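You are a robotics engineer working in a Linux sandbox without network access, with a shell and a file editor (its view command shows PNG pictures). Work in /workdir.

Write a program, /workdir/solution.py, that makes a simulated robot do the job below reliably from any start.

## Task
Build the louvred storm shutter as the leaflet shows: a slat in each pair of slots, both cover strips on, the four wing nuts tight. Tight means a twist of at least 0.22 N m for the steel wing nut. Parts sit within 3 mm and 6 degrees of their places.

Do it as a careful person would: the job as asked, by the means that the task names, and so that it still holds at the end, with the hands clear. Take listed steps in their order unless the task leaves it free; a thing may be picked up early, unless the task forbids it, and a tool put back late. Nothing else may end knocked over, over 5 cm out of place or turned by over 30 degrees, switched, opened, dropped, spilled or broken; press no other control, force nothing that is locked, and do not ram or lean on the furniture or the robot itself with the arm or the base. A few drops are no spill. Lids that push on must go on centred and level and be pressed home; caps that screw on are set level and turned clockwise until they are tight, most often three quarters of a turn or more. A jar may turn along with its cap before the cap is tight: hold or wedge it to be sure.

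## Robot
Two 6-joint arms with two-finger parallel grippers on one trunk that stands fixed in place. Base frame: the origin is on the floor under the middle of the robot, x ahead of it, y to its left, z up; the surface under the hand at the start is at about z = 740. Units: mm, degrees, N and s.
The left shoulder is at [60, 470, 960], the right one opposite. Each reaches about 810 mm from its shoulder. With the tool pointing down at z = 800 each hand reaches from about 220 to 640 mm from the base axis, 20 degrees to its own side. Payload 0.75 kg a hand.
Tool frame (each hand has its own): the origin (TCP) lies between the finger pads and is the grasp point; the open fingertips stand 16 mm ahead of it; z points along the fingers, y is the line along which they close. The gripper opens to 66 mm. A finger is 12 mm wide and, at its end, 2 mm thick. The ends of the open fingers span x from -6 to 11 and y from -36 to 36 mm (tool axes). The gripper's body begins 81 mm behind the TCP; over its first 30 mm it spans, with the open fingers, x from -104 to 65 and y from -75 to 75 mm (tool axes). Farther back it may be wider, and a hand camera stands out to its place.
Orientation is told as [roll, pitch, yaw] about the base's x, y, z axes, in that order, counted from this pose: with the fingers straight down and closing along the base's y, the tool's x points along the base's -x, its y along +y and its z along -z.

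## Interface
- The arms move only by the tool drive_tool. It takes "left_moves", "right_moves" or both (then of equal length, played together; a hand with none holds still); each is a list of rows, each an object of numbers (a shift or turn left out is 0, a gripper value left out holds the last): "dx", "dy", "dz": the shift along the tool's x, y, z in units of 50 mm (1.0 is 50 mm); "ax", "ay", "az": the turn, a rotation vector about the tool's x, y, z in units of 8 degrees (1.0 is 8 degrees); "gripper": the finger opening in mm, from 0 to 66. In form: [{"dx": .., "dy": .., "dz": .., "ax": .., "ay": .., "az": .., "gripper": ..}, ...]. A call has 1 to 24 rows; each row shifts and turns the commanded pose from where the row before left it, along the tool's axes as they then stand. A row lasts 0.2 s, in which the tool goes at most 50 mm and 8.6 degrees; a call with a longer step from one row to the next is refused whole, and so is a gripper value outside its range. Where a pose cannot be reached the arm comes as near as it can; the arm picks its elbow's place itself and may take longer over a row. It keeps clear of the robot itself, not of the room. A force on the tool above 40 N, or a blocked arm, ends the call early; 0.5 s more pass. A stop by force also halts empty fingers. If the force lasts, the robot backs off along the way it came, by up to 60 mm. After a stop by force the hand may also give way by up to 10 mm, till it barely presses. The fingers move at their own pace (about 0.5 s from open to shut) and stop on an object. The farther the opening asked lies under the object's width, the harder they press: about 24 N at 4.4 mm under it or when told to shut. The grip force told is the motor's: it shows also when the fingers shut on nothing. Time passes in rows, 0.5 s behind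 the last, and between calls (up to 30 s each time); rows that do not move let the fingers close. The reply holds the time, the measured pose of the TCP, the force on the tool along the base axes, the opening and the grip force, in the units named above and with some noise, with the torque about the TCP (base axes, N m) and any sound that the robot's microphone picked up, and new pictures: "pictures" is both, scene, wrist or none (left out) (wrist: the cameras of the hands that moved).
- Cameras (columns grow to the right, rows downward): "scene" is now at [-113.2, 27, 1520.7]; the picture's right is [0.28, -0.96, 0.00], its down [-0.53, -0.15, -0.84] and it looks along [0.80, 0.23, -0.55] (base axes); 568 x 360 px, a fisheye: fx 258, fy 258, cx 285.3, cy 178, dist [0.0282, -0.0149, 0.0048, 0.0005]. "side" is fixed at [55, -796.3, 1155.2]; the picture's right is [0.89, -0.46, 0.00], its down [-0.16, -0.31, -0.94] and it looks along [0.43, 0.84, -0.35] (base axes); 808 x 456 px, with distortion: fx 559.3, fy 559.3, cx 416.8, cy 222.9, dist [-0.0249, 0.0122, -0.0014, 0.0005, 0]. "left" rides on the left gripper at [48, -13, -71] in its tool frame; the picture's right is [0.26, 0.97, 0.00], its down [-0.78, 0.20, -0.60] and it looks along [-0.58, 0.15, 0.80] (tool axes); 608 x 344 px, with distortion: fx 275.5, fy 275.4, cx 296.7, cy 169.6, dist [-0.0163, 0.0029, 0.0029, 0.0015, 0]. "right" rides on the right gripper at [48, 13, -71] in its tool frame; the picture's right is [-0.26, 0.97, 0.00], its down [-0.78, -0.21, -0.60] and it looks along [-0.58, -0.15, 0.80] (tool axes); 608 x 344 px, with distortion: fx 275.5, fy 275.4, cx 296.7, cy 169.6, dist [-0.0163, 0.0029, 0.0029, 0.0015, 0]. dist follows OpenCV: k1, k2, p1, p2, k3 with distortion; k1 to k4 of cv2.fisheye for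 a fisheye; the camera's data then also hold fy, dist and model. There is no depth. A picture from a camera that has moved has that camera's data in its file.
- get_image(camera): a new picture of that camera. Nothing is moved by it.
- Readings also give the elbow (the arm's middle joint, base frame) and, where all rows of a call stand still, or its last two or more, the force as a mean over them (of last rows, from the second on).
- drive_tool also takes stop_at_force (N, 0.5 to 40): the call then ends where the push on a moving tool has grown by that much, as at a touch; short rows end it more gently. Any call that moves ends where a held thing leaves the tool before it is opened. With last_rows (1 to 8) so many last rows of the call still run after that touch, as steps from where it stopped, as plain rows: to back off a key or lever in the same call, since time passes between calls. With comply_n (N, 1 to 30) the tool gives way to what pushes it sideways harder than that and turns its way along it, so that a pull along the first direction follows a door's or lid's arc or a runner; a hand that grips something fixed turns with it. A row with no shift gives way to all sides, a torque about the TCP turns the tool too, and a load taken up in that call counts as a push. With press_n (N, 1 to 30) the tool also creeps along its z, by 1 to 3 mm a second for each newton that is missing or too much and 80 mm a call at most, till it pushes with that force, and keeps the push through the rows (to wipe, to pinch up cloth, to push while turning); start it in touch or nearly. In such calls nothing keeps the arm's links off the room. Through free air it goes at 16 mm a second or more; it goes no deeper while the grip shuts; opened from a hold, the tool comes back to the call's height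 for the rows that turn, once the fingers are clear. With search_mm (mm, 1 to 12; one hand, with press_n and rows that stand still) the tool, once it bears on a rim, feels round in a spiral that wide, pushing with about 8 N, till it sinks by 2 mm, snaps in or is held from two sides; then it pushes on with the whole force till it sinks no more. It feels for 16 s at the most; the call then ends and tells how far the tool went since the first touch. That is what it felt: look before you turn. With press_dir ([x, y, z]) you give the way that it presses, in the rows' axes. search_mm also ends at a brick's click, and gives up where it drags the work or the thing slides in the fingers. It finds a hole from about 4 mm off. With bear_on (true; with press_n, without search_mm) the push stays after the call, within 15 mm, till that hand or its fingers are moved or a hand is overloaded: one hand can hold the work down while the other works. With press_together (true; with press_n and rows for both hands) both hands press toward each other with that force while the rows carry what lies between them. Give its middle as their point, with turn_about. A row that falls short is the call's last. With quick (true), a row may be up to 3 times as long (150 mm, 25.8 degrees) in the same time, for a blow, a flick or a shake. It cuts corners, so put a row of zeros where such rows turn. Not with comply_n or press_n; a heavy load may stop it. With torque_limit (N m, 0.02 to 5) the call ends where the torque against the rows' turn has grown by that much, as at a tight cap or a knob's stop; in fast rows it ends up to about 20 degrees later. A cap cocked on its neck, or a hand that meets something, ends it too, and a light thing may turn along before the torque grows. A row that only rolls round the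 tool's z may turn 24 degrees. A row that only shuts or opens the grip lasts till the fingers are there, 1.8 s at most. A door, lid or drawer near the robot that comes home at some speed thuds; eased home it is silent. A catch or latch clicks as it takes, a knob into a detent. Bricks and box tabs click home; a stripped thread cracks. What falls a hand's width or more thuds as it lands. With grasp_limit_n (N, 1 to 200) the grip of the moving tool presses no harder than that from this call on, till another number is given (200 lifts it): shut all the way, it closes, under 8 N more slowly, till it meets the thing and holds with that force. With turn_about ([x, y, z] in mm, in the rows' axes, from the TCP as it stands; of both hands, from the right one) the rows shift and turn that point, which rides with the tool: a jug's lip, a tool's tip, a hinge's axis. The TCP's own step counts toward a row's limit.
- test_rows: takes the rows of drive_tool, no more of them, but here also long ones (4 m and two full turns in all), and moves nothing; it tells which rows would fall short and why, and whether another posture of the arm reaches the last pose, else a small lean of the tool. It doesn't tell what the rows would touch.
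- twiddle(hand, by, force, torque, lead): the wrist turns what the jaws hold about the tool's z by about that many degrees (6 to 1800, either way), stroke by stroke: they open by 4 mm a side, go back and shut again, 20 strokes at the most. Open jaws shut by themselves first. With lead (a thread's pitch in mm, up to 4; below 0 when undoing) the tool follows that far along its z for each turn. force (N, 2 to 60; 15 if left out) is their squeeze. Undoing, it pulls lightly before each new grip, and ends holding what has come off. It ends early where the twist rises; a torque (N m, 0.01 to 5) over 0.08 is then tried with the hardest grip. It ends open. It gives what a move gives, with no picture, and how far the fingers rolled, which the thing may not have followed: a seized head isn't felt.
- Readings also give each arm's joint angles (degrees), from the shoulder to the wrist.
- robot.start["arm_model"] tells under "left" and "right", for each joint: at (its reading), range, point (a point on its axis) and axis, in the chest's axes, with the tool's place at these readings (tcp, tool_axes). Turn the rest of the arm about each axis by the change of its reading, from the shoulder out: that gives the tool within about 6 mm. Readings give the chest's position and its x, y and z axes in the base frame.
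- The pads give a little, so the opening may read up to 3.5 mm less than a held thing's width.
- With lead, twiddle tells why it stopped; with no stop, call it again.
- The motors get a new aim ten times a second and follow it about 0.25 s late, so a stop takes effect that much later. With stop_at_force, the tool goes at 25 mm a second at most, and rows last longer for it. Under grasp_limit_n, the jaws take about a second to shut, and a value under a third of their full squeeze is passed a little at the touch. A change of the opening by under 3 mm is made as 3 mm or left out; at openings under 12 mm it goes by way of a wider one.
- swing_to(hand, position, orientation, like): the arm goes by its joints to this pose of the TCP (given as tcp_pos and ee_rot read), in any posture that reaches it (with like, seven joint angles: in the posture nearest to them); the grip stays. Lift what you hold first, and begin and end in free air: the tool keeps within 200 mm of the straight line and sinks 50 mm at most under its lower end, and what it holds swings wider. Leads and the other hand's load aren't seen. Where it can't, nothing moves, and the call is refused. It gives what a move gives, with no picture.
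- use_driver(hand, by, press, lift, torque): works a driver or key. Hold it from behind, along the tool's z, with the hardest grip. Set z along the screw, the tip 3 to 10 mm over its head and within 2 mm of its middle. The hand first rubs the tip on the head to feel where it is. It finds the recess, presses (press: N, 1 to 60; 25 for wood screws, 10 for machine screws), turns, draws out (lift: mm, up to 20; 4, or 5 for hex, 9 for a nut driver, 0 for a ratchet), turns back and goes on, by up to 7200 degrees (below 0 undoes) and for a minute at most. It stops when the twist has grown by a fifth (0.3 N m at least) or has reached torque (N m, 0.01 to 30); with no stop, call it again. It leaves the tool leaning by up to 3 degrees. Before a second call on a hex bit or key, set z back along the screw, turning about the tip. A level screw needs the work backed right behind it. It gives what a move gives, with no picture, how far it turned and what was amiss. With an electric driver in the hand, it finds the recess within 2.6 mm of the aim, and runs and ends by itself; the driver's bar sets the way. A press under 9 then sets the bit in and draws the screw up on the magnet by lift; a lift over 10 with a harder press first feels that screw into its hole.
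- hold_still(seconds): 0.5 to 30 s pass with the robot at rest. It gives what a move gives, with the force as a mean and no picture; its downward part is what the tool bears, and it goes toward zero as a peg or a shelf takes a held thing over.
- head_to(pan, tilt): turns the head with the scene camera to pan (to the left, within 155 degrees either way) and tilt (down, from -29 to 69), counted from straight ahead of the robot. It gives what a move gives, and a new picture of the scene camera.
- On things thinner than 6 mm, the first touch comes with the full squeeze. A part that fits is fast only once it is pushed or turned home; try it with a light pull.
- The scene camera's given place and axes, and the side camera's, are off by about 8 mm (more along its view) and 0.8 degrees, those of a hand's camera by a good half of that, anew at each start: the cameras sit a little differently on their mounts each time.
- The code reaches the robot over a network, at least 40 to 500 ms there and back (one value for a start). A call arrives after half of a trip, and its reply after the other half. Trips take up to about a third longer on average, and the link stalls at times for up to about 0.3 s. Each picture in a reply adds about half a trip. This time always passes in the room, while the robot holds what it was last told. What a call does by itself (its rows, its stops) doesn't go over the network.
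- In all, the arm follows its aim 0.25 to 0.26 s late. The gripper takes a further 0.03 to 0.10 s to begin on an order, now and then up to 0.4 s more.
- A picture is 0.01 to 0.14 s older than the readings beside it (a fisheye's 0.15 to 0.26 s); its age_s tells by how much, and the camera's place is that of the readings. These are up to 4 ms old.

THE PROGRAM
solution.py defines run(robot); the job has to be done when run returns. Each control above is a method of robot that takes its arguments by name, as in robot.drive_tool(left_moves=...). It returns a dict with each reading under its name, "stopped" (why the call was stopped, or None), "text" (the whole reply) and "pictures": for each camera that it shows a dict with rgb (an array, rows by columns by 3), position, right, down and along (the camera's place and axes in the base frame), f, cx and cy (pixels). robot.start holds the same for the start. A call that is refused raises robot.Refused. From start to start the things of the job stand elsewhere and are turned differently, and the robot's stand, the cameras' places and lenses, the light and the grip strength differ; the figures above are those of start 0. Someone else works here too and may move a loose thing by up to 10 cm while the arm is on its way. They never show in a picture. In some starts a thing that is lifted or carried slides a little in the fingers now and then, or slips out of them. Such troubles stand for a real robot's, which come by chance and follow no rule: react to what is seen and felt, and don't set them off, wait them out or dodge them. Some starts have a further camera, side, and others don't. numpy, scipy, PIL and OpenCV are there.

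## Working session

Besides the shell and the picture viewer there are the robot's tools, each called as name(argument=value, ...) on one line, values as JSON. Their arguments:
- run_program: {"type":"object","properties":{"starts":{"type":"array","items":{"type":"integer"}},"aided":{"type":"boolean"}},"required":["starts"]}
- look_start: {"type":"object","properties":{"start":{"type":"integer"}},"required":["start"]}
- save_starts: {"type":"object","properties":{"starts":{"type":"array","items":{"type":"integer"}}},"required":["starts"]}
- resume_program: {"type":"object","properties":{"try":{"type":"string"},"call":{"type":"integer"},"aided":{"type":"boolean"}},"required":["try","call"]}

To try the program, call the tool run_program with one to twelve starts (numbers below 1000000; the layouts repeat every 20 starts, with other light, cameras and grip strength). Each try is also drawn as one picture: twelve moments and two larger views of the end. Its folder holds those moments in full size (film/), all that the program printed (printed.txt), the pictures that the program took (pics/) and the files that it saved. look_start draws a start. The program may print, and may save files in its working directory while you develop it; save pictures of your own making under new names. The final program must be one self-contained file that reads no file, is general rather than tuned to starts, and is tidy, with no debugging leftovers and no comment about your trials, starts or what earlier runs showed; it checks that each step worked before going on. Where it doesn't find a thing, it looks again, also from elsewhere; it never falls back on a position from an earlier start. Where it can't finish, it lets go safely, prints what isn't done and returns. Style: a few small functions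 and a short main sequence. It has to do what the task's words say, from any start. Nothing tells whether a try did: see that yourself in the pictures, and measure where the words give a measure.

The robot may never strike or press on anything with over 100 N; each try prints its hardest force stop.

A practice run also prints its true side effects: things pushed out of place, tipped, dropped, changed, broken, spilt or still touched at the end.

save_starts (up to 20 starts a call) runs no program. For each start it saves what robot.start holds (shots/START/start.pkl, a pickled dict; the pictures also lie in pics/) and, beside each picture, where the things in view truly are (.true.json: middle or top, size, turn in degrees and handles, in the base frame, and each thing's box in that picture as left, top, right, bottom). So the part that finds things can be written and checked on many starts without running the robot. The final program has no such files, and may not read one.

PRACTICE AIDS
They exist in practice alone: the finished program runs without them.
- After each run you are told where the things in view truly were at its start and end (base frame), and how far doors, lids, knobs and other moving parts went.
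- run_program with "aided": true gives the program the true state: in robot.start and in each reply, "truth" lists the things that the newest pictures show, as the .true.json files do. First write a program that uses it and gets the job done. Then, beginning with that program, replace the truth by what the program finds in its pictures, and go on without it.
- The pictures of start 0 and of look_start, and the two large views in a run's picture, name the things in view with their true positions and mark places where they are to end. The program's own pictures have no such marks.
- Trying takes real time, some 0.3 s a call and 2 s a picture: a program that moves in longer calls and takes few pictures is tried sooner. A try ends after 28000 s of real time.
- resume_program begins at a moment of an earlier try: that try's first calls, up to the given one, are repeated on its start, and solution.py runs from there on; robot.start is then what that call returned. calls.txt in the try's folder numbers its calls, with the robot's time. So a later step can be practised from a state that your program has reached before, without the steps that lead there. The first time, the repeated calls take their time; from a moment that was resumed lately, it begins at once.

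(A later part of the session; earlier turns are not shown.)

```bash
cd /workdir && cat src/c_vision.py
```

```text
# ---------------------------------------------------------------- pictures

# A fitted pose; how many edge points bear it out, their share along the part's worse axis and in all; how firmly they fix it.
Fit = namedtuple("Fit", "pose hits share overall information")
Match = namedtuple("Match", "points indices pixels normals weights")


class View:
    """A picture, with the pose of its camera in the world."""

    def __init__(self, picture, pose):
        self.lens, self.pose = picture, pose
        self.rgb = cv2.GaussianBlur(picture["rgb"].astype(np.float32), (0, 0), 0.7)
        self.height, self.width = self.rgb.shape[:2]
        soft = cv2.GaussianBlur(self.rgb, (0, 0), 1.2)
        most, least = soft.max(2), soft.min(2)
        black = ((most < 85) & (most - least < 0.3 * most + 2)).astype(np.uint8)
        block = np.ones((5, 5))
        self.covered = cv2.dilate(cv2.morphologyEx(black, cv2.MORPH_OPEN, block), block)

    def moved(self, by):
        view = copy.copy(self)
        view.pose = by @ self.pose
        return view

    def project(self, points):
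        """Pixels of world points; what lies far out of view lands outside the picture."""
        p, lens, k = apply(inv(self.pose), points), self.lens, self.lens["dist"]
        x, y = (p[..., i] / np.maximum(p[..., 2], 1e-3) for i in (0, 1))
        r2 = x * x + y * y + 1e-12
        if lens["model"] == "fisheye":
            t = np.arctan(np.sqrt(r2))
            gain = t * (1 + k[0] * t**2 + k[1] * t**4 + k[2] * t**6 + k[3] * t**8) / np.sqrt(r2)
            u, v = x * gain, y * gain
        else:
            near = r2 < 4
            r2 = np.minimum(r2, 4)
            gain = 1 + k[0] * r2 + k[1] * r2**2 + k[4] * r2**3
            u = x * gain + near * (2 * k[2] * x * y + k[3] * (r2 + 2 * x * x))
            v = y * gain + near * (2 * k[3] * x * y + k[2] * (r2 + 2 * y * y))
        return np.stack([u * lens["f"] + lens["cx"], v * lens["fy"] + lens["cy"]], -1).clip(-5e3, 5e3)

    def inside(self, pixels, margin=3):
        return np.all((pixels > margin) & (pixels < np.array([self.width, self.height]) - 1 - margin), -1)

    def shows(self, point):
        pixel = self.project(point)
        return self.inside(pixel) and not self.covered[int(pixel[1]), int(pixel[0])]

    def against_table(self):
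        """How much bluer and how much brighter than the brown table each pixel is, as logarithms."""
        red, green, blue = np.moveaxis(np.log(self.rgb + 5), 2, 0)
        brown = (self.covered == 0) & (blue < red - 0.2) & (green < red - 0.15)
        return [image - (np.median(image[brown]) if brown.any() else 0) for image in (blue - red, green)]


def sample(image, pixels):
    u, v = pixels[..., 0].astype(np.float32), pixels[..., 1].astype(np.float32)
    return cv2.remap(image, u, v, cv2.INTER_LINEAR, borderMode=cv2.BORDER_REPLICATE)


def told_pose(picture):
    """The camera's pose in the base frame, as the picture tells it."""
    u, _, vt = np.linalg.svd(np.c_[picture["right"], picture["down"], picture["along"]])
    pose = shift(*picture["position"])
    pose[:3, :3] = u @ vt
    return pose


def hidden(eye, points, boxes):
    """Which points a box (low corner, high corner) hides from the eye."""
    ray = points - eye + 1e-9
    low, high = np.moveaxis(np.array(boxes, float), 1, 0)[:, :, None]
    a, b = (low + 0.8 - eye) / ray, (high - 0.8 - eye) / ray
    enter, leave = np.minimum(a, b).max(2), np.maximum(a, b).min(2)
    return ((enter < leave) & (enter < 1) & (enter > 0)).any(0)


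class Model:
    """A part as points on its edges, each with the edge's direction and the normals of its two faces; radius rounds the edges."""

    def __init__(self, edges, boxes, colour, step=4, radius=0):
        rows = []
        for a, b, *normals in np.array(edges, float):
            length = norm(b - a)
            count = max(1, round(length / step))
            trim = min(2.0, 0.3 * length) / length
            parts = np.linspace(trim, 1 - trim, count) if count > 1 else [0.5]
            rows += [[a + (b - a) * t, (b - a) / length, *unit(np.array(normals))] for t in parts]
        self.points, self.along, self.first, self.second = np.moveaxis(np.array(rows), 1, 0)
        self.crosswise = abs(self.along[:, 0]) < 0.7
        self.boxes, self.colour, self.radius = boxes, np.array(colour, np.float32), radius

    def visible(self, view, pose, screens=()):
        """Which edge points are in view, where they show on the part, and the direction that leads into their brighter face."""
        eye = apply(inv(pose), view.pose[:3, 3])
        sight = unit(eye - self.points)
        facing = np.array([(sight * n).sum(1) for n in (self.first, self.second)])
        points = self.points + self.radius * (unit(abs(facing[1:].T) * self.first + abs(facing[:1].T) * self.second) - self.first - self.second)
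        world = apply(pose, points)
        seen = (facing.max(0) > 0.1) & view.inside(view.project(world))
        for screen_pose, boxes in [(pose, self.boxes), *screens]:
            seen[seen] = ~hidden(apply(inv(screen_pose), view.pose[:3, 3]), apply(inv(screen_pose), world[seen]), boxes)
        light = np.where(facing > 0.03, [self.first @ pose[2, :3], self.second @ pose[2, :3]], -9)
        seen &= abs(light[0] - light[1]) > 0.3
        first_wins = (light[0] > light[1])[:, None]
        own, other = np.where(first_wins, self.first, self.second), np.where(first_wins, self.second, self.first)
        return seen, points, own * (own * other).sum(1, keepdims=True) - other

    def insight(self, eye):
        """How much each edge point moves across the line of sight as the part shifts and turns, mm for mm."""
        sight = eye - self.points
        across = np.cross(sight, self.along) / np.square(sight).sum(1, keepdims=True)
        levers = np.sqrt(np.square(self.points).mean(0).sum() - np.square(self.points).mean(0))
        return np.c_[across, np.cross(self.points, across) / levers]

    def match(self, view, pose, reach, screens=()):
        """The edge points in view, each with its index and the pixel, normal and weight of an edge within reach pixels."""
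        seen, points, inward = self.visible(view, pose, screens)
        points = points[seen]
        if not len(points):
            return Match(points, np.zeros(0, int), points[:, :2], points[:, :2], np.zeros(0))
        pixels = view.project(apply(pose, points))
        along = unit(view.project(apply(pose, points + 0.3 * self.along[seen])) - pixels)
        normal = along[:, ::-1] * [-1, 1]
        normal *= np.sign(((view.project(apply(pose, points + 0.3 * inward[seen])) - pixels) * normal).sum(1))[:, None]
        steps = np.arange(-reach - 1, reach + 1.01, 0.5)
        line = pixels[:, None] + steps[:, None] * normal[:, None]
        profile = sum(sample(view.rgb, line + k * along[:, None]) for k in (-1, 0, 1)) / 3
        slope, steps = profile[:, 2:] - profile[:, :-2], steps[1:-1]
        strength = np.minimum(norm(slope, axis=2), 6 * slope @ self.colour).clip(0)
        covered = sample(view.covered, line)[:, 1:-1] > 0
        peak = (strength >= np.roll(strength, 1, 1)) & (strength > np.roll(strength, -1, 1)) & (strength > 3) & ~covered
        peak[:, [0, -1]] = False
        score = np.sqrt(strength) * peak * np.exp(-0.5 * (steps / reach) ** 2)
        row, best = np.arange(len(points)), score.argmax(1).clip(1, len(steps) - 2)
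        a, b, c = (strength[row, best + k] for k in (-1, 0, 1))
        offset = steps[best] + 0.5 * np.clip(0.5 * (a - c) / np.minimum(a - 2 * b + c, -1e-6), -0.5, 0.5)
        weight, free = np.minimum(b / 12, 1) * (score[row, best] > 0), ~covered[:, len(steps) // 2]
        return Match(points[free], np.flatnonzero(seen)[free], (pixels + offset[:, None] * normal)[free], normal[free], weight[free])

    def fit(self, views, pose, spread, reaches=(12, 8, 5, 3, 2.5), screens=(), about=np.eye(4), nudge=np.zeros(6)):
        """The pose that lays the edges on the pictures; spread is how far each freedom of the frame about may be off."""
        prior, moved = 1 / np.square(np.asarray(spread, float) + 1e-4), twist(nudge)
        start, back = pose @ about, inv(about)
        for reach in reaches:
            matches = [self.match(view, start @ moved @ back, reach, screens) for view in views]
            index, weight = np.concatenate([m.indices for m in matches]), np.concatenate([m.weights for m in matches])

            def misfit(by):
                return np.concatenate([((v.project(apply(start @ by @ back, m.points)) - m.pixels) * m.normals).sum(1) for v, m in zip(views, matches)])

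            error = misfit(moved)
            slopes = np.stack([(misfit(moved @ twist(0.01 * e)) - error) / 0.01 for e in np.eye(6)], 1)
            for _ in range(3):
                weighted = slopes.T * weight / (1 + (4 * error / reach) ** 2) ** 2
                information = weighted @ slopes
                pull = weighted @ error + prior * untwist(moved)
                moved = moved @ twist(-np.linalg.solve(information + np.diag(prior), pull))
                error = misfit(moved)
        pixels_per_mm = max(view.lens["f"] / norm(view.pose[:3, 3] - pose[:3, 3]) for view in views)
        hit, crosswise = (abs(error) < 0.8 + 0.5 * pixels_per_mm) & (weight > 0), self.crosswise[index]
        share = min(hit[crosswise == way].sum() / max((crosswise == way).sum(), 10) for way in set(self.crosswise))
        return Fit(start @ moved @ back, hit.sum(), share, hit.sum() / max(len(hit), 20), information)

    def search(self, views, pose, spread, tries=12, **options):
        """The best of fits that begin here and there within the spread."""
        nudges = np.random.default_rng(0).normal(size=(tries, 6)) * spread
        best = self.fit(views, pose, spread, **options)
        for nudge in nudges:
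            if best.share > 0.85:
                break
            best = max(best, self.fit(views, pose, spread, nudge=nudge, **options), key=lambda fit: fit.hits * (fit.share + 0.2))
        return best

    def outline(self, view, pose, scale):
        """The part's shape in a picture shrunk by scale."""
        mask = np.zeros((round(view.height * scale), round(view.width * scale)), np.uint8)
        for low, high in self.boxes:
            points = apply(pose, grid(low, high, 20))
            local = apply(inv(view.pose), points)
            points = points[(local[:, 2] > 10) & (abs(local[:, :2]).max(1) < 2 * local[:, 2])]
            if len(points) > 2:
                corners = np.round(((view.project(points) + 0.5) * scale - 0.5) * 16).astype(np.int32)
                cv2.fillConvexPoly(mask, cv2.convexHull(corners), 1, cv2.LINE_8, 4)
        return mask.astype(np.float32)


def mosaic(views, images, low, high, z, step):
    """Images of the views laid on the level plane z, rows along x and columns along y; near views count most."""
    x, y = np.meshgrid(np.arange(low[0], high[0], step), np.arange(low[1], high[1], step), indexing="ij")
    places, total, weights = np.stack([x, y, np.full(x.shape, z)], -1), 0, 1e-6
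    for view, image in zip(views, images):
        pixels = view.project(places)
        weight = view.inside(pixels, 0) * (sample(view.covered, pixels) == 0) * (300 / norm(places - view.pose[:3, 3], axis=2)) ** 4
        total, weights = total + weight * sample(np.float32(image), pixels), weights + weight
    return np.float32(total / weights)


def best_places(image, template, angles):
    """The peaks (score, row and column, angle) at which the template covers the image, the best first."""
    size, best, turned = int(np.hypot(*template.shape)) | 1, np.full(image.shape, -1e9), np.zeros(image.shape)
    for angle in angles:
        matrix = cv2.getRotationMatrix2D(((template.shape[1] - 1) / 2, (template.shape[0] - 1) / 2), float(angle), 1)
        matrix[:, 2] += (size - np.array(template.shape[::-1])) / 2
        cover = cv2.filter2D(image, -1, cv2.warpAffine(template, matrix, (size, size)), borderType=cv2.BORDER_CONSTANT)
        turned[cover > best] = angle
        best = np.maximum(best, cover)
    peaks = np.argwhere(best >= cv2.dilate(best, np.ones((13, 13))))
    found = [(best[tuple(p)] / template.clip(0).sum(), p, turned[tuple(p)]) for p in peaks]
    return sorted(found, key=lambda peak: -peak[0])
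```

```bash
cd /workdir && cat src/d_arm.py src/e_calib.py
```

```text
# ---------------------------------------------------------------- the arms

UPPER_ARM, UPPER_ARM_SET, FOREARM, HAND = 305.85, 11.22, 300.05, 199.7
LOWEST, HIGHEST = np.array([-120, -60, 23, -150, 16, -172]), np.array([120, 69.5, 165, 150, 121, 172])
HAND_BODY = [((-22, -76, -102), (22, 76, -72)), ((20, -25, -94), (66, 25, -66)),
             ((-110, -24, -155), (-30, 24, -92)), ((-38, -32, -230), (25, 32, -100))]
BODY_POINTS = cloud(HAND_BODY)
FOREARM_BOX = ((-35, -35, -FOREARM), (35, 35, 20))
STAND = [((-300, -480, -220), (132, 480, -122)), ((-80, -80, -122), (80, 80, 60)),
         ((-300, 300, -122), (30, 640, 800)), ((-300, -640, -122), (30, -300, 800))]
FINGERTIP = DOWN @ shift(-3.5, 0, -16)
CRUISE = 100


def finger_boxes(opening, solid=True):
    """The tapering fingers as a stack of boxes, or as the cross-sections at which these begin."""
    depths, boxes = (16, 16, 12, 8, 4, 0, -5, -12, -25, -40, -72), []
    for front, back in zip(depths, depths[1:]):
        low, high, thick = (np.interp(-back, (-16, 12, 40, 72), v) for v in ((-1.5, -12, -23, -33), (8.5, 16, 24, 33), (2, 15, 27, 27)))
        boxes += [((low, y, back), (high, y + thick, front if solid else back)) for y in (opening / 2, -opening / 2 - thick)]
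    return boxes


@functools.lru_cache(None)
def finger_points(opening):
    return cloud(finger_boxes(opening, False), 12)


def forward(q):
    """The tool's pose, seen from the shoulder, at six joint angles."""
    elbow = turn(q[0] * Z) @ turn((q[1] + UPPER_ARM_SET) * Y) @ shift(z=UPPER_ARM)
    wrist = elbow @ turn((q[2] - UPPER_ARM_SET) * Y) @ shift(z=FOREARM)
    return wrist @ turn(q[3] * Z) @ turn(q[4] * Y) @ turn(q[5] * Z) @ shift(z=HAND)


def inverse(pose):
    """The joint angles, elbow up, for a pose seen from the shoulder; the arm stretches where it is too short."""
    wrist = pose[:3, 3] - HAND * pose[:3, 2]
    d = norm(wrist)
    slope = np.degrees(np.arccos(wrist[2] / d))
    upper = slope - np.degrees(np.arccos(min(1, (UPPER_ARM**2 + d * d - FOREARM**2) / (2 * UPPER_ARM * d))))
    fore = slope + np.degrees(np.arccos(min(1, (FOREARM**2 + d * d - UPPER_ARM**2) / (2 * FOREARM * d))))
    r = (turn(heading(wrist) * Z) @ turn(fore * Y)).T @ pose
    return np.array([heading(wrist), upper - UPPER_ARM_SET, fore - upper + UPPER_ARM_SET,
                     heading(r[:2, 2]), np.degrees(np.arccos(np.clip(r[2, 2], -1, 1))), heading((-r[2, 0], r[2, 1]))])


def sag(q):
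    """How far the arm's weight bends each joint from its command."""
    angles = np.radians([q[1] + UPPER_ARM_SET, q[1] + q[2], q[3], q[4]])
    (upper, fore, roll, pitch), cosine = np.sin(angles), np.cos(angles)
    return np.array([0, 1.06 * upper + 0.52 * fore, 0.7 * fore, -0.45 * roll * pitch * fore,
                     0.4 * (cosine[2] * cosine[3] * fore + pitch * cosine[1]), 0])


def drag(q):
    """How far friction makes each joint trail its command."""
    return np.array([0.33, 0.28 + 0.36 * sag(q)[1], 0.38, 0.17, 0.15, 0.23])


class Arm:
    """One arm, commanded by joint angles. Its true pose is the reading corrected by base, zero and mount."""

    def __init__(self, robot, name):
        self.robot, self.name = robot, name
        self.side = 1 if name == "left" else -1
        self.shoulder = shift(60, 470 * self.side, 960)
        self.base, self.zero = self.shoulder, np.zeros(6)
        self.other, self.load, self.held, self.leaflet = None, None, None, BEHIND_THE_FRAME
        self.read(robot.start)
        self.lens = View(robot.start["pictures"][name], None)
        self.mount = inv(self.shoulder @ forward(self.q)) @ told_pose(self.lens.lens)
        self.command = self.q - sag(self.q)
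        self.rest_posture = np.array([20 * self.side, -25, 105, 0, 95, 0.0])

    def read(self, reply):
        self.reply = reply
        roll, pitch, yaw = reply[self.name + "_ee_rot"]
        told = shift(*reply[self.name + "_tcp_pos"]) @ turn(yaw * Z) @ turn(pitch * Y) @ turn(roll * X) @ DOWN
        self.q = inverse(inv(self.shoulder) @ told)
        self.opening, self.grip_force = reply[self.name + "_opening"], reply[self.name + "_grip_force"]
        self.force = np.array(reply[self.name + "_contact_force"])
        self.torque = -np.dot(reply[self.name + "_moment"], told[:3, 2])
        if self.load:
            self.load.pose = self.pose @ self.held

    def take_in(self, reply):
        """Reads both arms, and notices a part that has left the fingers."""
        for arm in (self, self.other):
            arm.read(reply)
        for arm in (self, self.other):
            if arm.load and arm.opening < 2.5:
                name, arm.load = arm.load.kind.name, None
                note("DROP", name, arm.name, arm.pose[:3, 3])
                raise Failed(f"the {name} has slipped out of the fingers")

    def pose_at(self, q):
        return self.base @ forward(q + self.zero)

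    def joints_for(self, pose):
        return inverse(inv(self.base) @ pose) - self.zero

    @property
    def pose(self):
        return self.pose_at(self.q)

    def slack(self, pose):
        """The degrees left to the nearest joint limit at this pose; below zero it is out of reach."""
        q = self.joints_for(pose)
        return min((q - LOWEST).min(), (HIGHEST - q).min())

    def send(self, commands, gripper=None, **options):
        """Plays joint commands, one to a row; returns whether they ran through without meeting a torque_limit."""
        poses = [forward(c) for c in [self.command, *commands]]
        steps = [untwist(inv(a) @ b) / np.repeat([50, 8], 3) for a, b in zip(poses, poses[1:])]
        rows = [dict(zip(("dx", "dy", "dz", "ax", "ay", "az"), step.tolist())) for step in steps]
        if gripper is not None:
            rows[0]["gripper"] = float(gripper)
        for i in range(0, len(rows), 24):
            reply = self.robot.drive_tool(**{self.name + "_moves": rows[i:i + 24]}, **options)
            trouble = reply["stopped"] or ("as far as the arm can" in reply["text"] and "it cannot go on")
            self.read(reply)
            self.command = self.q - sag(self.q) if trouble else commands[:i + 24][-1]
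            self.take_in(reply)
            if trouble and "torque_limit" in options and "torque" in trouble:
                return False
            if trouble:
                note("SHORT", self.name, self.reply["text"][self.reply["text"].find("as far as") - 60:][:200])
                raise Failed(f"the {self.name} arm is stopped: {trouble}")
        return True

    def follow(self, path, **options):
        """Runs through joint angles, each commanded ahead by the sag and the friction that it will meet."""
        rows, before, last = [], self.q, self.command
        for q in np.clip(path, LOWEST - 2, HIGHEST + 2):
            command = q - sag(q) + drag(q) * np.tanh((q - before) / 0.05)
            for count in itertools.count(1):
                part = np.linspace(last, command, count + 1)
                steps = np.array([untwist(inv(forward(a)) @ forward(b)) for a, b in zip(part, part[1:])])
                if norm(steps[:, :3], axis=1).max() < 48 and norm(steps[:, 3:], axis=1).max() < 8.4:
                    break
            rows, before, last = [*rows, *part[1:]], q, command
        return self.send(rows, **options)

    def line(self, *poses, step=10):
        """Goes straight from pose to pose, by step mm a row."""
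        path = []
        for start, end in zip([self.pose, *poses], poses):
            way = untwist(inv(start) @ end)
            count = int(max(norm(way[:3]) / step, norm(way[3:]) / min(step, 8))) + 1
            path += [self.joints_for(between(start, end, (i + 1) / count)) for i in range(count)]
        self.follow(path)

    def miss(self, pose, points, ahead=np.zeros(3)):
        """How far these points of the tool are from where they would be at a pose; the way ahead counts less."""
        errors = apply(self.pose, points) - apply(pose, points)
        return norm(errors - 0.7 * np.outer(errors @ ahead, ahead), axis=1).max()

    def settle(self, pose, tolerance, points=((0, 0, 12),), ahead=np.zeros(3), tries=14):
        """Nudges each joint across its friction until these points of the tool are within tolerance."""
        target, boost = self.joints_for(pose), np.zeros(6)
        for _ in range(tries):
            if self.miss(pose, points, ahead) < tolerance:
                return True
            before, error = self.q, target - self.q
            way, active = np.sign(error), abs(error) > [0.06, 0.06, 0.1, 0.15, 0.15, 0.15]
            self.send([np.where(active, target + (drag(target) + boost) * way, before) - sag(target)])
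            moved = active & ((self.q - before) * way > 0.1)
            self.command = self.command + 0.5 * moved * (self.q - sag(target) + drag(target) * way - self.command)
            boost = np.where(active & ~moved, boost + 0.1, 0)
        return self.miss(pose, points, ahead) < tolerance

    def grip(self, opening, **options):
        self.send([self.command] * 2, gripper=opening, **options)
        return self.opening

    def open(self):
        if self.opening < 60:
            self.grip(66)

    def rest(self):
        self.take_in(self.robot.hold_still(seconds=0.5))

    def look(self):
        self.rest()
        return View(self.robot.get_image(camera=self.name)["pictures"][self.name], self.pose @ self.mount)

    def forearm(self, q):
        return self.pose_at(q) @ inv(turn(q[3] * Z) @ turn(q[4] * Y) @ turn(q[5] * Z) @ shift(z=HAND))

    def forearm_points(self, q):
        return apply(self.forearm(q), cloud([FOREARM_BOX], 70))

    def shape(self):
        """The hand and the forearm as they stand."""
        return [(self.pose, HAND_BODY + finger_boxes(self.opening)), (self.forearm(self.q), [FOREARM_BOX])]

    def points(self, pose):
        """Points of the hand, and of what it holds, with the tool at this pose."""
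        load = [apply(self.held, self.load.kind.cloud)] if self.load else []
        return apply(pose, np.concatenate([BODY_POINTS, finger_points(round(self.opening)), *load]))

    def tall_things(self):
        load = [(self.other.load.pose, self.other.load.kind.boxes)] if self.other.load else []
        return [self.leaflet, (self.base, STAND), (self.other.base, STAND), *self.other.shape(), *load]

    def is_free(self, q, things, room=18):
        """Whether, in this posture, the hand is above all that lies on the table and clear of these things."""
        points = self.points(self.pose_at(q))
        return points[:, 2].min() > CRUISE - 10 and gap(np.r_[points, self.forearm_points(q)], things) > room

    def raised(self, pose):
        """The posture at, or straight above, this pose in which the hand may travel."""
        rise = max(0, CRUISE - self.points(pose)[:, 2].min())
        return self.joints_for(shift(z=rise) @ pose).clip(LOWEST, HIGHEST)

    def route(self, start, goal):
        """Postures by way of which the hand gets freely from one to the other."""
        things, random = self.tall_things(), np.random.default_rng(0)
        for trial in range(150):
            vias = [start + (goal - start) * part for part in np.sort(random.uniform(0, 1, min(trial, 1 + trial % 2)))]
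            vias = [(q + min(1, trial / 30) * random.normal((0, -15, -5, 0, 0, 0), (12, 10, 15, 15, 15, 5)) - (0, 6, 0, 0, 0, 0)).clip(LOWEST, HIGHEST) for q in vias]
            legs = [np.linspace(a, b, int(abs(b - a).max() / 3) + 3)[1:] for a, b in zip([start, *vias], [*vias, goal])]
            if all(self.is_free(q, things) for q in random.permutation(np.concatenate(legs)[:-1])):
                return [*vias, goal]
        raise Failed(f"the {self.name} arm finds no free way")

    def travel(self, pose):
        """Goes up, over and down to a pose; an empty other hand gets out of the way first."""
        if not self.other.load and pose is not None:
            self.other.park()
        start = self.raised(self.pose)
        if abs(start - self.q).max() > 1:
            self.line(self.pose_at(start), step=15)
        for q in self.route(start, self.rest_posture if pose is None else self.raised(pose)):
            self.follow([q])
        if pose is not None and self.points(pose)[:, 2].min() < CRUISE:
            self.line(pose, step=15)

    def park(self):
        if abs(self.q - self.rest_posture).max() > 5:
            self.travel(None)


# ---------------------------------------------------------------- calibration on the frame

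FRAME = Model(frame_edges(), FRAME_BARS, TEAL)
FREE = (50, 50, 50, 10, 10, 10)


def is_teal(rgb):
    return (rgb @ np.float32(TEAL) > 0.25 * rgb[..., 1] + 2).astype(np.float32)


def find_frame(robot):
    """A view of the head camera, and the frame's pose in the base frame that it shows."""
    for pan, tilt in ((0, 52), (20, 60), (-20, 42)):
        picture = robot.head_to(pan=pan, tilt=tilt)["pictures"]["scene"]
        view = View(picture, told_pose(picture))
        low, step = np.array([100, -600]), 4
        teal = mosaic([view], [is_teal(view.rgb)], low, (900, 600), TABLE + 30, step)
        ring = np.ones((252 // step, 368 // step), np.float32)
        ring[12:-12, 10:-10] = -0.3
        score, middle, yaw = best_places(teal, ring, range(-40, 41, 2))[0]
        if score > 0.5:
            rough = shift(*(low + step * middle), TABLE) @ turn(yaw * Z)
            return view, FRAME.fit([view], rough, (20, 20, 0, 0, 0, 3), (4, 3, 2, 2)).pose
    raise Failed("the frame is not to be seen")


def find_leaflet(view, frame):
    """The room that the leaflet takes up."""
    low, step = frame[:2, 3] + (140, -400), 4
    pale = mosaic([view], [np.sign(view.against_table()[0] - 0.16) * (1 - is_teal(view.rgb))], low, low + (200, 800), TABLE, step)
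    foot = np.pad(np.ones((3, 416 // step), np.float32), ((3, 0), (4, 4)), constant_values=-1)
    score, middle, yaw = best_places(pale, foot, range(-24, 25))[0]
    pose = inv(frame) @ shift(*(low + step * middle), TABLE) @ turn(yaw * Z)
    note("leaflet", untwist(pose)[[0, 1, 5]], score)
    return (pose, LEAFLET_BOXES) if score > 0.7 else BEHIND_THE_FRAME


def frame_in(view):
    """The frame's fit in a hand camera's picture whose pose may be several degrees off."""
    small = cv2.resize(view.rgb, None, fx=0.25, fy=0.25, interpolation=cv2.INTER_AREA)
    free = cv2.resize(view.covered, small.shape[1::-1], interpolation=cv2.INTER_NEAREST) == 0
    teal, best = np.pad((2 * is_teal(small) - 1) * free, 12), (-np.inf, None)
    for roll in (-6, -3, 0, 3, 6):
        rolled = view.pose @ turn(roll * Z) @ inv(view.pose)
        _, score, _, place = cv2.minMaxLoc(cv2.matchTemplate(teal, FRAME.outline(view, rolled, 0.25), cv2.TM_CCORR))
        if score > best[0]:
            pan, tilt = np.degrees((np.array(place) - 12) * 3.6 / view.lens["f"])
            best = (score, view.pose @ turn((-tilt, pan, 0)) @ inv(view.pose) @ rolled)
    return FRAME.fit([view], best[1], FREE, (14, 10, 7, 5, 3, 2.5, 2.5))


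def calibration_postures(arm, count):
    """Postures, as unlike each other as can be, in which the hand's camera has a good view of the frame."""
    random, lens, things, found = np.random.default_rng(0), arm.lens, arm.tall_things(), []
    while len(found) < 120:
        roll, pitch, yaw = random.uniform((-50, -35, -130), (50, 40, 130))
        pose = shift(*random.uniform((-260, -300, 130), (20, 300, 270))) @ turn(yaw * Z) @ turn(pitch * Y) @ turn(roll * X) @ DOWN
        lens.pose = pose @ arm.mount
        if arm.slack(pose) > 6 and lens.pose[2, 3] > 170 and arm.is_free(arm.joints_for(pose), things, 35):
            pixels = lens.project(FRAME.points[::8])
            if (lens.inside(pixels) & (sample(lens.covered, pixels[None])[0] == 0)).mean() > 0.5:
                found.append(arm.joints_for(pose))
    found = np.array(found)
    scaled, chosen = found / found.std(0), [0]
    while len(chosen) < count:
        chosen.append(norm(scaled[:, None] - scaled[chosen], axis=2).min(1).argmax())
    rest, order = [found[i] for i in chosen], [arm.q]
    while rest:
        order.append(rest.pop(int(np.argmin([abs(q - order[-1]).max() for q in rest]))))
    return order[1:]


def solve_calibration(arm, sightings, base, mount):
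    """Fits the arm's base, joint zeros and camera mount to sightings (joints, view, fit); returns their misfits."""
    spread = np.repeat([20, 2, 3, 4, 0.5], [3, 3, 6, 3, 3])
    floor = np.diag(np.repeat([0.3, 0.05], 3) ** 2)
    cameras = [inv(fit.pose) @ view.pose for _, view, fit in sightings]
    weights = []
    for camera, (_, _, fit) in zip(cameras, sightings):
        carry = np.stack([untwist(inv(camera) @ twist(1e-3 * e) @ camera) * 1e3 for e in np.eye(6)], 1)
        doubt = carry @ inv(fit.information + 1e-4 * np.eye(6)) @ carry.T
        weights.append(np.linalg.cholesky(inv(doubt + floor)).T)

    def misfit(x):
        arm.base, arm.zero, arm.mount = base @ twist(x[:6]), x[6:12], mount @ twist(x[12:])
        errors = [w @ untwist(inv(arm.pose_at(s[0]) @ arm.mount) @ camera) for s, camera, w in zip(sightings, cameras, weights)]
        return np.concatenate([*errors, x / spread])

    solution = least_squares(misfit, np.zeros(18), loss="soft_l1", x_scale=spread, ftol=1e-4)
    return norm(misfit(solution.x)[:-18].reshape(-1, 6), axis=1)


def calibrate(arm):
    """Finds where the hand truly is, from views of the frame in many postures."""
    base, mount, shots = arm.base, arm.mount, []
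    for q in calibration_postures(arm, 16):
        arm.travel(arm.pose_at(q))
        view = arm.look()
        shots.append((arm.q, view))
    for sight in (frame_in, frame_in, lambda view: FRAME.fit([view], np.eye(4), FREE, (4, 2.5, 2))):
        sightings = [(q, view, sight(view)) for q, view in shots]
        good = [s for s in sightings if s[2].share > 0.5 and s[2].hits > 100]
        if len(good) < 3:
            raise Failed(f"the {arm.name} hand's camera does not find the frame")
        misfits = solve_calibration(arm, good, base, mount)
        for q, view in shots:
            view.pose = arm.pose_at(q) @ arm.mount
        note("calib", arm.name, len(good), np.median(misfits), misfits.max())
    note(arm.zero, untwist(inv(base) @ arm.base), untwist(inv(mount) @ arm.mount))
    if np.median(misfits) > 4 or len(good) < 8:
        raise Failed(f"the {arm.name} arm's views of the frame do not agree")
```

```bash
cd /workdir && cat src/f_bench.py src/g_handling.py
```

```text
# ---------------------------------------------------------------- the kinds of part, and the ways to hold them


class Grip:
    """The tool's pose on a part, which it reaches along the part's z, and the width that the fingers meet."""

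    def __init__(self, pose, width, spare, cost):
        self.pose, self.width, self.opening, self.cost = pose, width, width + spare, cost


class Kind(Model):
    """A kind of part; each of its rests is a pose in which it may lie, with the height at which it shows."""

    def __init__(self, name, edges, boxes, colour, step, radius, grips, rests):
        super().__init__(edges, boxes, colour, step, radius)
        self.name, self.rests, self.cloud = name, rests, cloud(boxes)
        roomy = [grip for grip in grips if gap(apply(grip.pose, BODY_POINTS), [(np.eye(4), boxes)]) > 6]
        self.grips = sorted(roomy, key=lambda grip: grip.cost)

    def apart(self, pose, other):
        return norm(apply(pose, self.cloud) - apply(other, self.cloud), axis=1).max()


def leaning_grips(place, offsets, leans, width, spare, cost=0):
    """Grips whose fingertips end at the level of place, moved along its x and leaning about its y."""
    return [Grip(place @ shift(offset, 0, 5 * abs(np.sin(np.radians(lean)))) @ turn(flip * Z) @ turn(lean * Y) @ FINGERTIP, width, spare,
                 cost + abs(offset) / 25 + abs(lean) / 12 + (lean < 0))
            for offset in offsets for lean in leans for flip in (0, 180)]


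def both_ways(*values):
    return [0, *values, *(-value for value in values)]


SLAT_BOX = ((-98.8, -3.5, -24), (98.8, 3.5, 24))
SLAT = Kind("slat", box_edges(*SLAT_BOX), [SLAT_BOX], WHITE, 3, 1.6,
            leaning_grips(shift(z=7), both_ways(20, 40, 60, 75), both_ways(10, 20, 30, 38), 7, 10), [(shift(z=32), 56)])
STRIP = Kind("cover strip", strip_edges(), [((-184, -18, 0), (184, 18, 12))], YELLOW, 4, 0,
             leaning_grips(shift(z=2.5), both_ways(25, 50, 75), both_ways(12, 24, 33, 41), 36, 12), [(shift(), 12)])
NUT = Kind("wing nut", nut_edges(), NUT_BOXES, STEEL, 2, 0,
           [grip for skew in both_ways(12) for grip in leaning_grips(turn(skew * Z) @ shift(z=2), [0], both_ways(*range(7, 43, 7)), 17, 12, abs(skew) / 6)]
           + leaning_grips(turn(90 * Z) @ shift(z=7), [0], both_ways(14, 28, 42), 38, 12, 5), [(shift(), 13)])


class Part:
    def __init__(self, kind, pose):
        self.kind, self.pose = kind, pose


# ---------------------------------------------------------------- the bench


def stencil(kind, rest, step):
    """A part seen from above, with a border that counts against it."""
    corners = [apply(rest, box)[:, :2] for box in kind.boxes]
    cells = grid(*np.outer((-1, 1), (np.abs(corners).max((0, 1)) // step + 5) * step), step)
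    shape = np.any([((cells >= box.min(0)) & (cells <= box.max(0))).all(1) for box in corners], 0)
    shape = shape.reshape(len(set(cells[:, 0])), -1).astype(np.float32)
    border = cv2.dilate(shape, np.ones((9, 9))) - cv2.dilate(shape, np.ones((3, 3)))
    return shape - border * shape.sum() / border.sum() * (2.5 if kind is NUT else 1)


def colour_of(kind, view):
    """How much each pixel looks like this kind of part."""
    blue, bright = view.against_table()
    grey = (blue > 0.22) & (blue < 1.1)
    looks = {SLAT: grey * np.exp(bright).clip(0, 2.2) / 2, STRIP: blue < -0.45, NUT: grey & (bright > -0.4)}[kind]
    return (looks * (view.covered == 0)).astype(np.float32)


class Bench:
    """The arms, the frame, the loose parts and those that are built in."""

    def __init__(self, robot):
        self.arms = self.left, self.right = Arm(robot, "left"), Arm(robot, "right")
        self.left.other, self.right.other = self.right, self.left
        self.frame, self.loose, self.built = np.eye(4), [], []

    def things(self, but=None):
        """All that is known to lie on the table."""
        parts = [(part.pose, part.kind.boxes) for part in self.loose if part is not but]
        return parts + [(self.frame @ part.pose, part.kind.boxes) for part in self.built if part is not but] + [(self.frame, FRAME_BARS)]

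    def suits(self, arm, pose, opening, but=None):
        """Whether the arm reaches this pose and the hand has room there; the fingertips need less of it."""
        if arm.slack(pose) < 1.5:
            return False
        studs = [((x - 9, y - 9, 0), (x + 9, y + 9, STUD_TOP)) for x, y in STUDS]
        things = self.things(but) + [arm.leaflet, (arm.base, STAND)]
        body, fingers = apply(pose, BODY_POINTS), apply(pose, finger_points(round(opening)))
        return (body[:, 2].min() > 10 and fingers[:, 2].min() > 0.5
                and gap(body, things + [(self.frame, studs)]) > 8 and gap(fingers, things) > 1)

    def screens(self, arm, but=None):
        """What may hide a thing from this hand's camera."""
        return self.things(but) + arm.other.shape()

    def viewpoint(self, arm, part, before, slant):
        """The pose of the tool from which its camera adds most to what the views before tell of a part's pose."""
        lens, kind, screens, found = arm.lens, part.kind, self.screens(arm, part), []

        def insight(view, seen):
            rows = kind.insight(apply(inv(part.pose), view.pose[:3, 3]))[seen]
            return rows.T @ rows

        def worth(seen):
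            return 1 / np.trace(inv(known + insight(lens, seen)))

        known = sum((insight(view, kind.visible(view, part.pose, screens)[0]) for view in before), 1e-6 * np.eye(6))
        for _ in range(20000):
            way, tilt, far, roll, nod, pan = RANDOM.uniform((-180, 0, 130, -180, -22, -15), (180, slant, 260 + np.ptp(kind.points[:, 0]), 180, 8, 15))
            lens.pose = shift(*part.pose[:3, 3]) @ turn(way * Z) @ turn(tilt * Y) @ shift(z=far) @ DOWN @ turn(roll * Z) @ turn((nod, pan, 0))
            tool = lens.pose @ inv(arm.mount)
            if arm.slack(tool) > 4 and all(norm((lens.pose - view.pose)[:3, 3]) > 90 for view in before):
                seen = kind.visible(lens, part.pose)[0] & lens.inside(lens.project(apply(part.pose, kind.points)), 40)
                found.append((worth(seen), 1 - abs(arm.joints_for(tool) - arm.q).max() / 600, seen, tool))
            if len(found) > 400:
                break
        things = self.things() + [(part.pose, kind.boxes), arm.leaflet, (arm.base, STAND)] + (arm.other.shape() if arm.other.load else [])
        best, choice = 0, None
        for most, ease, seen, tool in sorted(found, key=lambda item: -item[0]):
            points, lens.pose = np.r_[arm.points(tool), arm.forearm_points(arm.joints_for(tool))], tool @ arm.mount
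            if most * ease > best and points[:, 2].min() > 40 and gap(points, things) > 45:
                value = ease * worth(seen & kind.visible(lens, part.pose, screens + [(tool, finger_boxes(54))])[0])
                if value > best:
                    best, choice = value, tool
        if choice is None:
            raise Failed(f"the {arm.name} hand finds no place to look from")
        return choice

    def view(self, arm, part, before=(), slant=70):
        arm.open()
        arm.travel(self.viewpoint(arm, part, before, slant))
        return arm.look()

    def follow_frame(self, arm, views):
        """The frame has a little play between its corner blocks; this finds where it now lies."""
        load = [(arm.other.load.pose, arm.other.load.kind.boxes)] if arm.other.load else []
        fit = FRAME.fit(views, shift(*self.frame[:2, 3]) @ turn(heading(self.frame[:2, 0]) * Z), (1, 1, 0.3, 0.05, 0.05, 0.3), (4, 2.5, 2),
                        self.screens(arm) + load)
        note("frame", untwist(fit.pose), fit.hits, fit.share)
        if fit.share > 0.4:
            self.frame = fit.pose

    def nearer_arm(self, pose):
        return min(self.arms, key=lambda arm: norm(arm.base[:2, 3] - pose[:2, 3]))

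    def sweep(self):
        """Pictures of the whole table."""
        views = []
        for arm in self.arms:
            for out, pitch, headings in ((290, 25, range(-62, 39, 25)), (470, 12, range(24, -73, -24))):
                for angle in headings:
                    place = shift(*arm.base[:2, 3], 250) @ turn(angle * arm.side * Z) @ shift(out)
                    arm.travel(place @ turn(pitch * Y) @ DOWN)
                    views.append(arm.look())
        return views

    def detect(self, views, kind):
        """The parts of this kind that the pictures show, the surest first."""
        low, high, step = np.array([max(self.left.base[0, 3] + 100, -290), -650]), (400, 630), 2
        colours, found = [colour_of(kind, view) for view in views], []
        taken = self.things() + [self.left.leaflet]
        for rest, height in kind.rests:
            peaks = best_places(mosaic(views, colours, low, high, height, step), stencil(kind, rest, step), range(-90, 90, 15 if kind is NUT else 2))
            peaks = [(score, shift(*(low + step * cell)) @ turn(yaw * Z) @ rest) for score, cell, yaw in peaks if score > 0.15]
            for score, pose in [peak for peak in peaks if gap(peak[1][None, :3, 3], taken) > 5][:20]:
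                near = sorted(views, key=lambda view: (not view.shows(pose[:3, 3]), norm(view.pose[:3, 3] - pose[:3, 3])))[:4]
                fit = kind.fit(near, pose, (9, 9, 0, 0, 0, 8), (5, 3, 2.5, 2), self.things(), about=inv(rest))
                found.append((score * fit.share, fit.pose))
        parts = []
        for sureness, pose in sorted(found, key=lambda item: -item[0]):
            if sureness > 0.22 and all(norm(pose[:3, 3] - part.pose[:3, 3]) > 15 for part in parts):
                parts.append(Part(kind, pose))
        return parts

    def survey(self):
        views, self.loose = self.sweep(), []
        for kind in (SLAT, STRIP, NUT):
            self.loose += self.detect(views, kind)


# ---------------------------------------------------------------- taking parts and passing them on
# A path is a list of poses that a part passes through, with a cost; a way is an arm and a grip for a path.

Path = namedtuple("Path", "poses cost part", defaults=(0, None))
Way = namedtuple("Way", "cost arm grip path")
RELAYS = {STRIP: [shift(x, 0, FRAME_TOP) @ turn(yaw * Z) for x in (-55, -20, 15) for yaw in (90, -90)],
          NUT: [shift(-108, y, STRIP_TOP) @ turn(yaw * Z) for y in (-40, 0, 40) for yaw in range(0, 360, 20)]}


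def approach(part, height=60):
    return Path([part.pose @ shift(z=height), part.pose], 0, part)


def ways(bench, paths, options, margin=3, limit=np.inf):
    """The easier ways in which these options, each an arm and a grip, can follow a path; the easiest comes first."""
    found = []
    for path in paths:
        for arm, grip in options:
            slack = arm.slack(path.poses[-1] @ grip.pose)
            if slack > margin and (slack := min(arm.slack(pose @ grip.pose) for pose in path.poses)) > margin:
                found.append(Way(path.cost + grip.cost + 12 / slack, arm, grip, path))
    for way in sorted(found, key=lambda way: way.cost):
        if way.cost < limit and all(bench.suits(way.arm, pose @ way.grip.pose, way.grip.opening, way.path.part) for pose in way.path.poses):
            limit = min(limit, way.cost + 4)
            yield way


def all_options(arms, kind):
    return [(arm, grip) for arm in arms for grip in kind.grips]


def options_of(found):
    return list({(way.arm, way.grip): None for way in found})


def present_hold(arm):
    return [(arm, Grip(inv(arm.held), arm.opening, 10, 0))]


def close_on(arm, part, grip):
    """Goes in on a part from above it, shuts the fingers and checks that they hold it."""
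    goal, tips = part.pose @ grip.pose, [(3.5, y, 16) for y in (-grip.width / 2, grip.width / 2)]
    arm.grip(grip.opening)
    arm.line(part.pose @ shift(z=26) @ grip.pose)
    arm.settle(part.pose @ shift(z=26) @ grip.pose, 1.5, tips, part.pose[:3, 2])
    arm.line(part.pose @ shift(z=1) @ grip.pose, step=4)
    note("down", untwist(inv(goal) @ arm.pose), arm.force)
    if arm.miss(goal, tips) > 8:
        raise Failed(f"the fingers do not get round the {part.kind.name}")
    arm.settle(goal, 0.9, tips, tries=6)
    off = untwist(inv(goal) @ arm.pose)
    arm.grip(0)
    note("grip", part.kind.name, arm.name, off, arm.opening, arm.grip_force, arm.force)
    if not -4.5 < arm.opening - grip.width < 2.5:
        raise Failed(f"the fingers miss the {part.kind.name}")
    arm.load, arm.held = part, inv(grip.pose @ twist(off * (1, 0, 1, 0, 1, 0)))


def steady(arm, pose, tolerance):
    """Takes the held part straight to a pose, and settles it there."""
    ends = arm.load.kind.cloud[[arm.load.kind.cloud[:, 0].argmin(), arm.load.kind.cloud[:, 0].argmax()]]
    arm.line(pose @ inv(arm.held))
    return arm.settle(pose @ inv(arm.held), tolerance, apply(arm.held, ends), pose[:3, 2])


def let_go(arm, back=45):
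    """Opens the fingers a little and draws them off the part, along its z."""
    away = arm.load.pose @ shift(z=back) @ inv(arm.held)
    arm.load = None
    arm.grip(arm.opening + 10)
    arm.line(away)


def pick(bench, way):
    """Has a last look at a loose part, and lifts it."""
    arm, grip, part = way.arm, way.grip, way.path.part
    arm.open()
    arm.travel(way.path.poses[0] @ grip.pose)
    view = arm.look()
    fit = part.kind.fit([view], part.pose, (2, 2, 0, 0, 0, 3), (7, 4, 3, 2.5), bench.things(part))
    sketch(view, [(part.kind, fit.pose)])
    note("last look", part.kind.name, untwist(inv(part.pose) @ fit.pose), fit.hits, fit.share, fit.overall, "grip", untwist(grip.pose @ inv(FINGERTIP)), way.cost)
    part.pose = fit.pose
    close_on(arm, part, grip)
    bench.loose.remove(part)
    under_the_stand = arm.base[0, 3] + STAND[0][1][0] + 25 - apply(part.pose, part.kind.cloud)[:, 0].min()
    arm.line(shift(z=24) @ arm.pose, step=6)
    if under_the_stand > 0:
        arm.line(shift(under_the_stand) @ arm.pose)


def check_hold(bench, arm):
    """Finds, in two views of the other hand's camera, how the part lies in the fingers."""
    part, shots = arm.load, []
    for _ in range(5):
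        view = bench.view(arm.other, part, [view for view, _ in shots[-1:]])
        shots = [*shots[-1:], (view, arm.pose)]
        sketch(view, [(part.kind, part.pose)])
        if len(shots) == 2:
            views = [view.moved(arm.pose @ inv(then)) for view, then in shots]
            fit = part.kind.search(views, part.pose, (6, 1.5, 4, 2, 4, 1.2), 30, reaches=(16, 10, 6, 4, 2.5, 2),
                                   screens=bench.screens(arm.other), about=inv(arm.held))
            note("hold", part.kind.name, arm.name, untwist(arm.held @ inv(part.pose) @ fit.pose @ inv(arm.held)), fit.hits, fit.share, fit.overall)
            if fit.share > 0.55:
                part.pose, arm.held = fit.pose, inv(arm.pose) @ fit.pose
                return [view for view, _ in shots]
    raise Failed(f"the {part.kind.name} is not to be seen in the hand")


def meeting(giver, wanted):
    """A pose for the giver's slat at which the other hand can take its free edge, that edge's side, and the grip."""
    taker, random, found = giver.other, np.random.default_rng(0), []
    plans = [(way.cost, way.grip, taker.joints_for(way.path.poses[0] @ way.grip.pose)) for way in wanted if way.arm is taker]
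    plans = plans or [(grip.cost, grip, taker.rest_posture) for grip in SLAT.grips]
    middle = (giver.base[:3, 3] + taker.base[:3, 3]) / 2
    for trial in range(12000):
        place, (roll, pitch, yaw) = random.uniform((220, -90, -50), (360, 90, 60)), random.uniform((-60, -70, -90), (60, 70, 90))
        tool = shift(*(middle + place)) @ turn(yaw * Z) @ turn(pitch * Y) @ turn((roll - 60 * giver.side) * X) @ turn(trial * 180 * Z) @ DOWN
        pose, (cost, grip, then) = tool @ giver.held, plans[random.integers(min(len(plans), 4 + trial // 300))]
        if giver.slack(tool) < 6 or giver.slack(pose @ shift(z=45) @ inv(giver.held)) < 6:
            continue
        for side in (turn(180 * X), turn(180 * Y)):
            theirs = [pose @ side @ shift(z=back) @ grip.pose for back in (0, 55)]
            if (slack := min(giver.slack(tool), *(taker.slack(p) for p in theirs))) > 6:
                hand = [(tool, HAND_BODY + finger_boxes(20)), (giver.forearm(giver.joints_for(tool)), [FOREARM_BOX])]
                points = np.r_[giver.points(tool), taker.points(theirs[0])]
                if (gap(apply(theirs[0], BODY_POINTS), hand) > 25 and points[:, 2].min() > CRUISE + 5
                        and gap(points, [giver.leaflet, (giver.base, STAND), (taker.base, STAND)]) > 35):
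                    travel = abs(giver.joints_for(tool) - giver.q).max() + abs(taker.joints_for(theirs[0]) - then).max()
                    found.append((cost + 30 / slack + travel / 40, pose, side, grip))
        if len(found) > 40:
            break
    if not found:
        raise Failed("the hands find no place to meet")
    return min(found, key=lambda item: item[0])[1:]


def hand_over(bench, giver, wanted):
    """Passes a slat to the other hand, in a grip for one of the wanted ways if that hand has any."""
    taker, part = giver.other, giver.load
    pose, side, grip = meeting(giver, wanted)
    note("meet", giver.joints_for(pose @ inv(giver.held)).round(), taker.joints_for(pose @ side @ grip.pose).round(), untwist(grip.pose @ inv(FINGERTIP)).round())
    giver.travel(pose @ inv(giver.held))
    giver.settle(pose @ inv(giver.held), 4)
    check_hold(bench, giver)
    taker.travel(part.pose @ side @ shift(z=55) @ grip.pose)
    close_on(taker, Part(SLAT, part.pose @ side), grip)
    let_go(giver)


def put_down(bench, arm, wanted):
    """Lays a part where a hand can take it again in one of the wanted grips."""
    part = arm.load
    layings = ways(bench, [approach(Part(part.kind, pose), 40) for pose in RELAYS[part.kind]], present_hold(arm), 1.5)
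    plans = [(way.cost + then.cost, way) for way in layings for then in itertools.islice(ways(bench, [way.path], wanted), 1)]
    if not plans:
        raise Failed(f"there is no place to lay the {part.kind.name} for another grip")
    above, place = (bench.frame @ pose for pose in min(plans, key=lambda plan: plan[0])[1].path.poses)
    arm.travel(above @ inv(arm.held))
    check_hold(bench, arm)
    steady(arm, place @ shift(z=6), 1.5)
    arm.line(place @ shift(z=-1) @ inv(arm.held), step=3)
    note("laid", untwist(inv(place) @ part.pose), arm.force)
    let_go(arm)
    part.pose[2] = place[2]
    bench.loose.append(part)


def bring(bench, kind, paths):
    """Gets a part into a hand that can take it along one of the paths; returns that way."""
    good = list(ways(bench, paths, all_options(bench.arms, kind)))
    if not good:
        raise Failed(f"no hand reaches the place of the {kind.name}")
    for _ in range(6):
        arm = next((arm for arm in bench.arms if arm.load), None)
        if arm is None:
            sources = [approach(part) for part in bench.loose if part.kind is kind]
            way = next(ways(bench, sources, options_of(good)), None) or next(ways(bench, sources, all_options(bench.arms, kind)), None)
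            if way is None:
                raise Failed(f"no {kind.name} is within reach")
            pick(bench, way)
        elif way := next(ways(bench, paths, present_hold(arm), 1.5, good[0].cost + 6), None):
            return way
        elif kind is SLAT:
            hand_over(bench, arm, good)
        else:
            put_down(bench, arm, options_of(good))
    raise Failed(f"no grip on the {kind.name} suits its place")


def line_up(bench, kind, paths):
    """Brings a part to the start of one of the paths, with its lie in the fingers measured; returns the arm and the path's poses."""
    for _ in range(3):
        way = bring(bench, kind, paths)
        arm = way.arm
        arm.travel(way.path.poses[0] @ inv(arm.held))
        arm.settle(way.path.poses[0] @ inv(arm.held), 4)
        bench.follow_frame(arm.other, check_hold(bench, arm))
        if any(ways(bench, [way.path], present_hold(arm), 1)):
            return arm, [bench.frame @ pose for pose in way.path.poses]
    raise Failed(f"the {kind.name} keeps sliding in the fingers")
```

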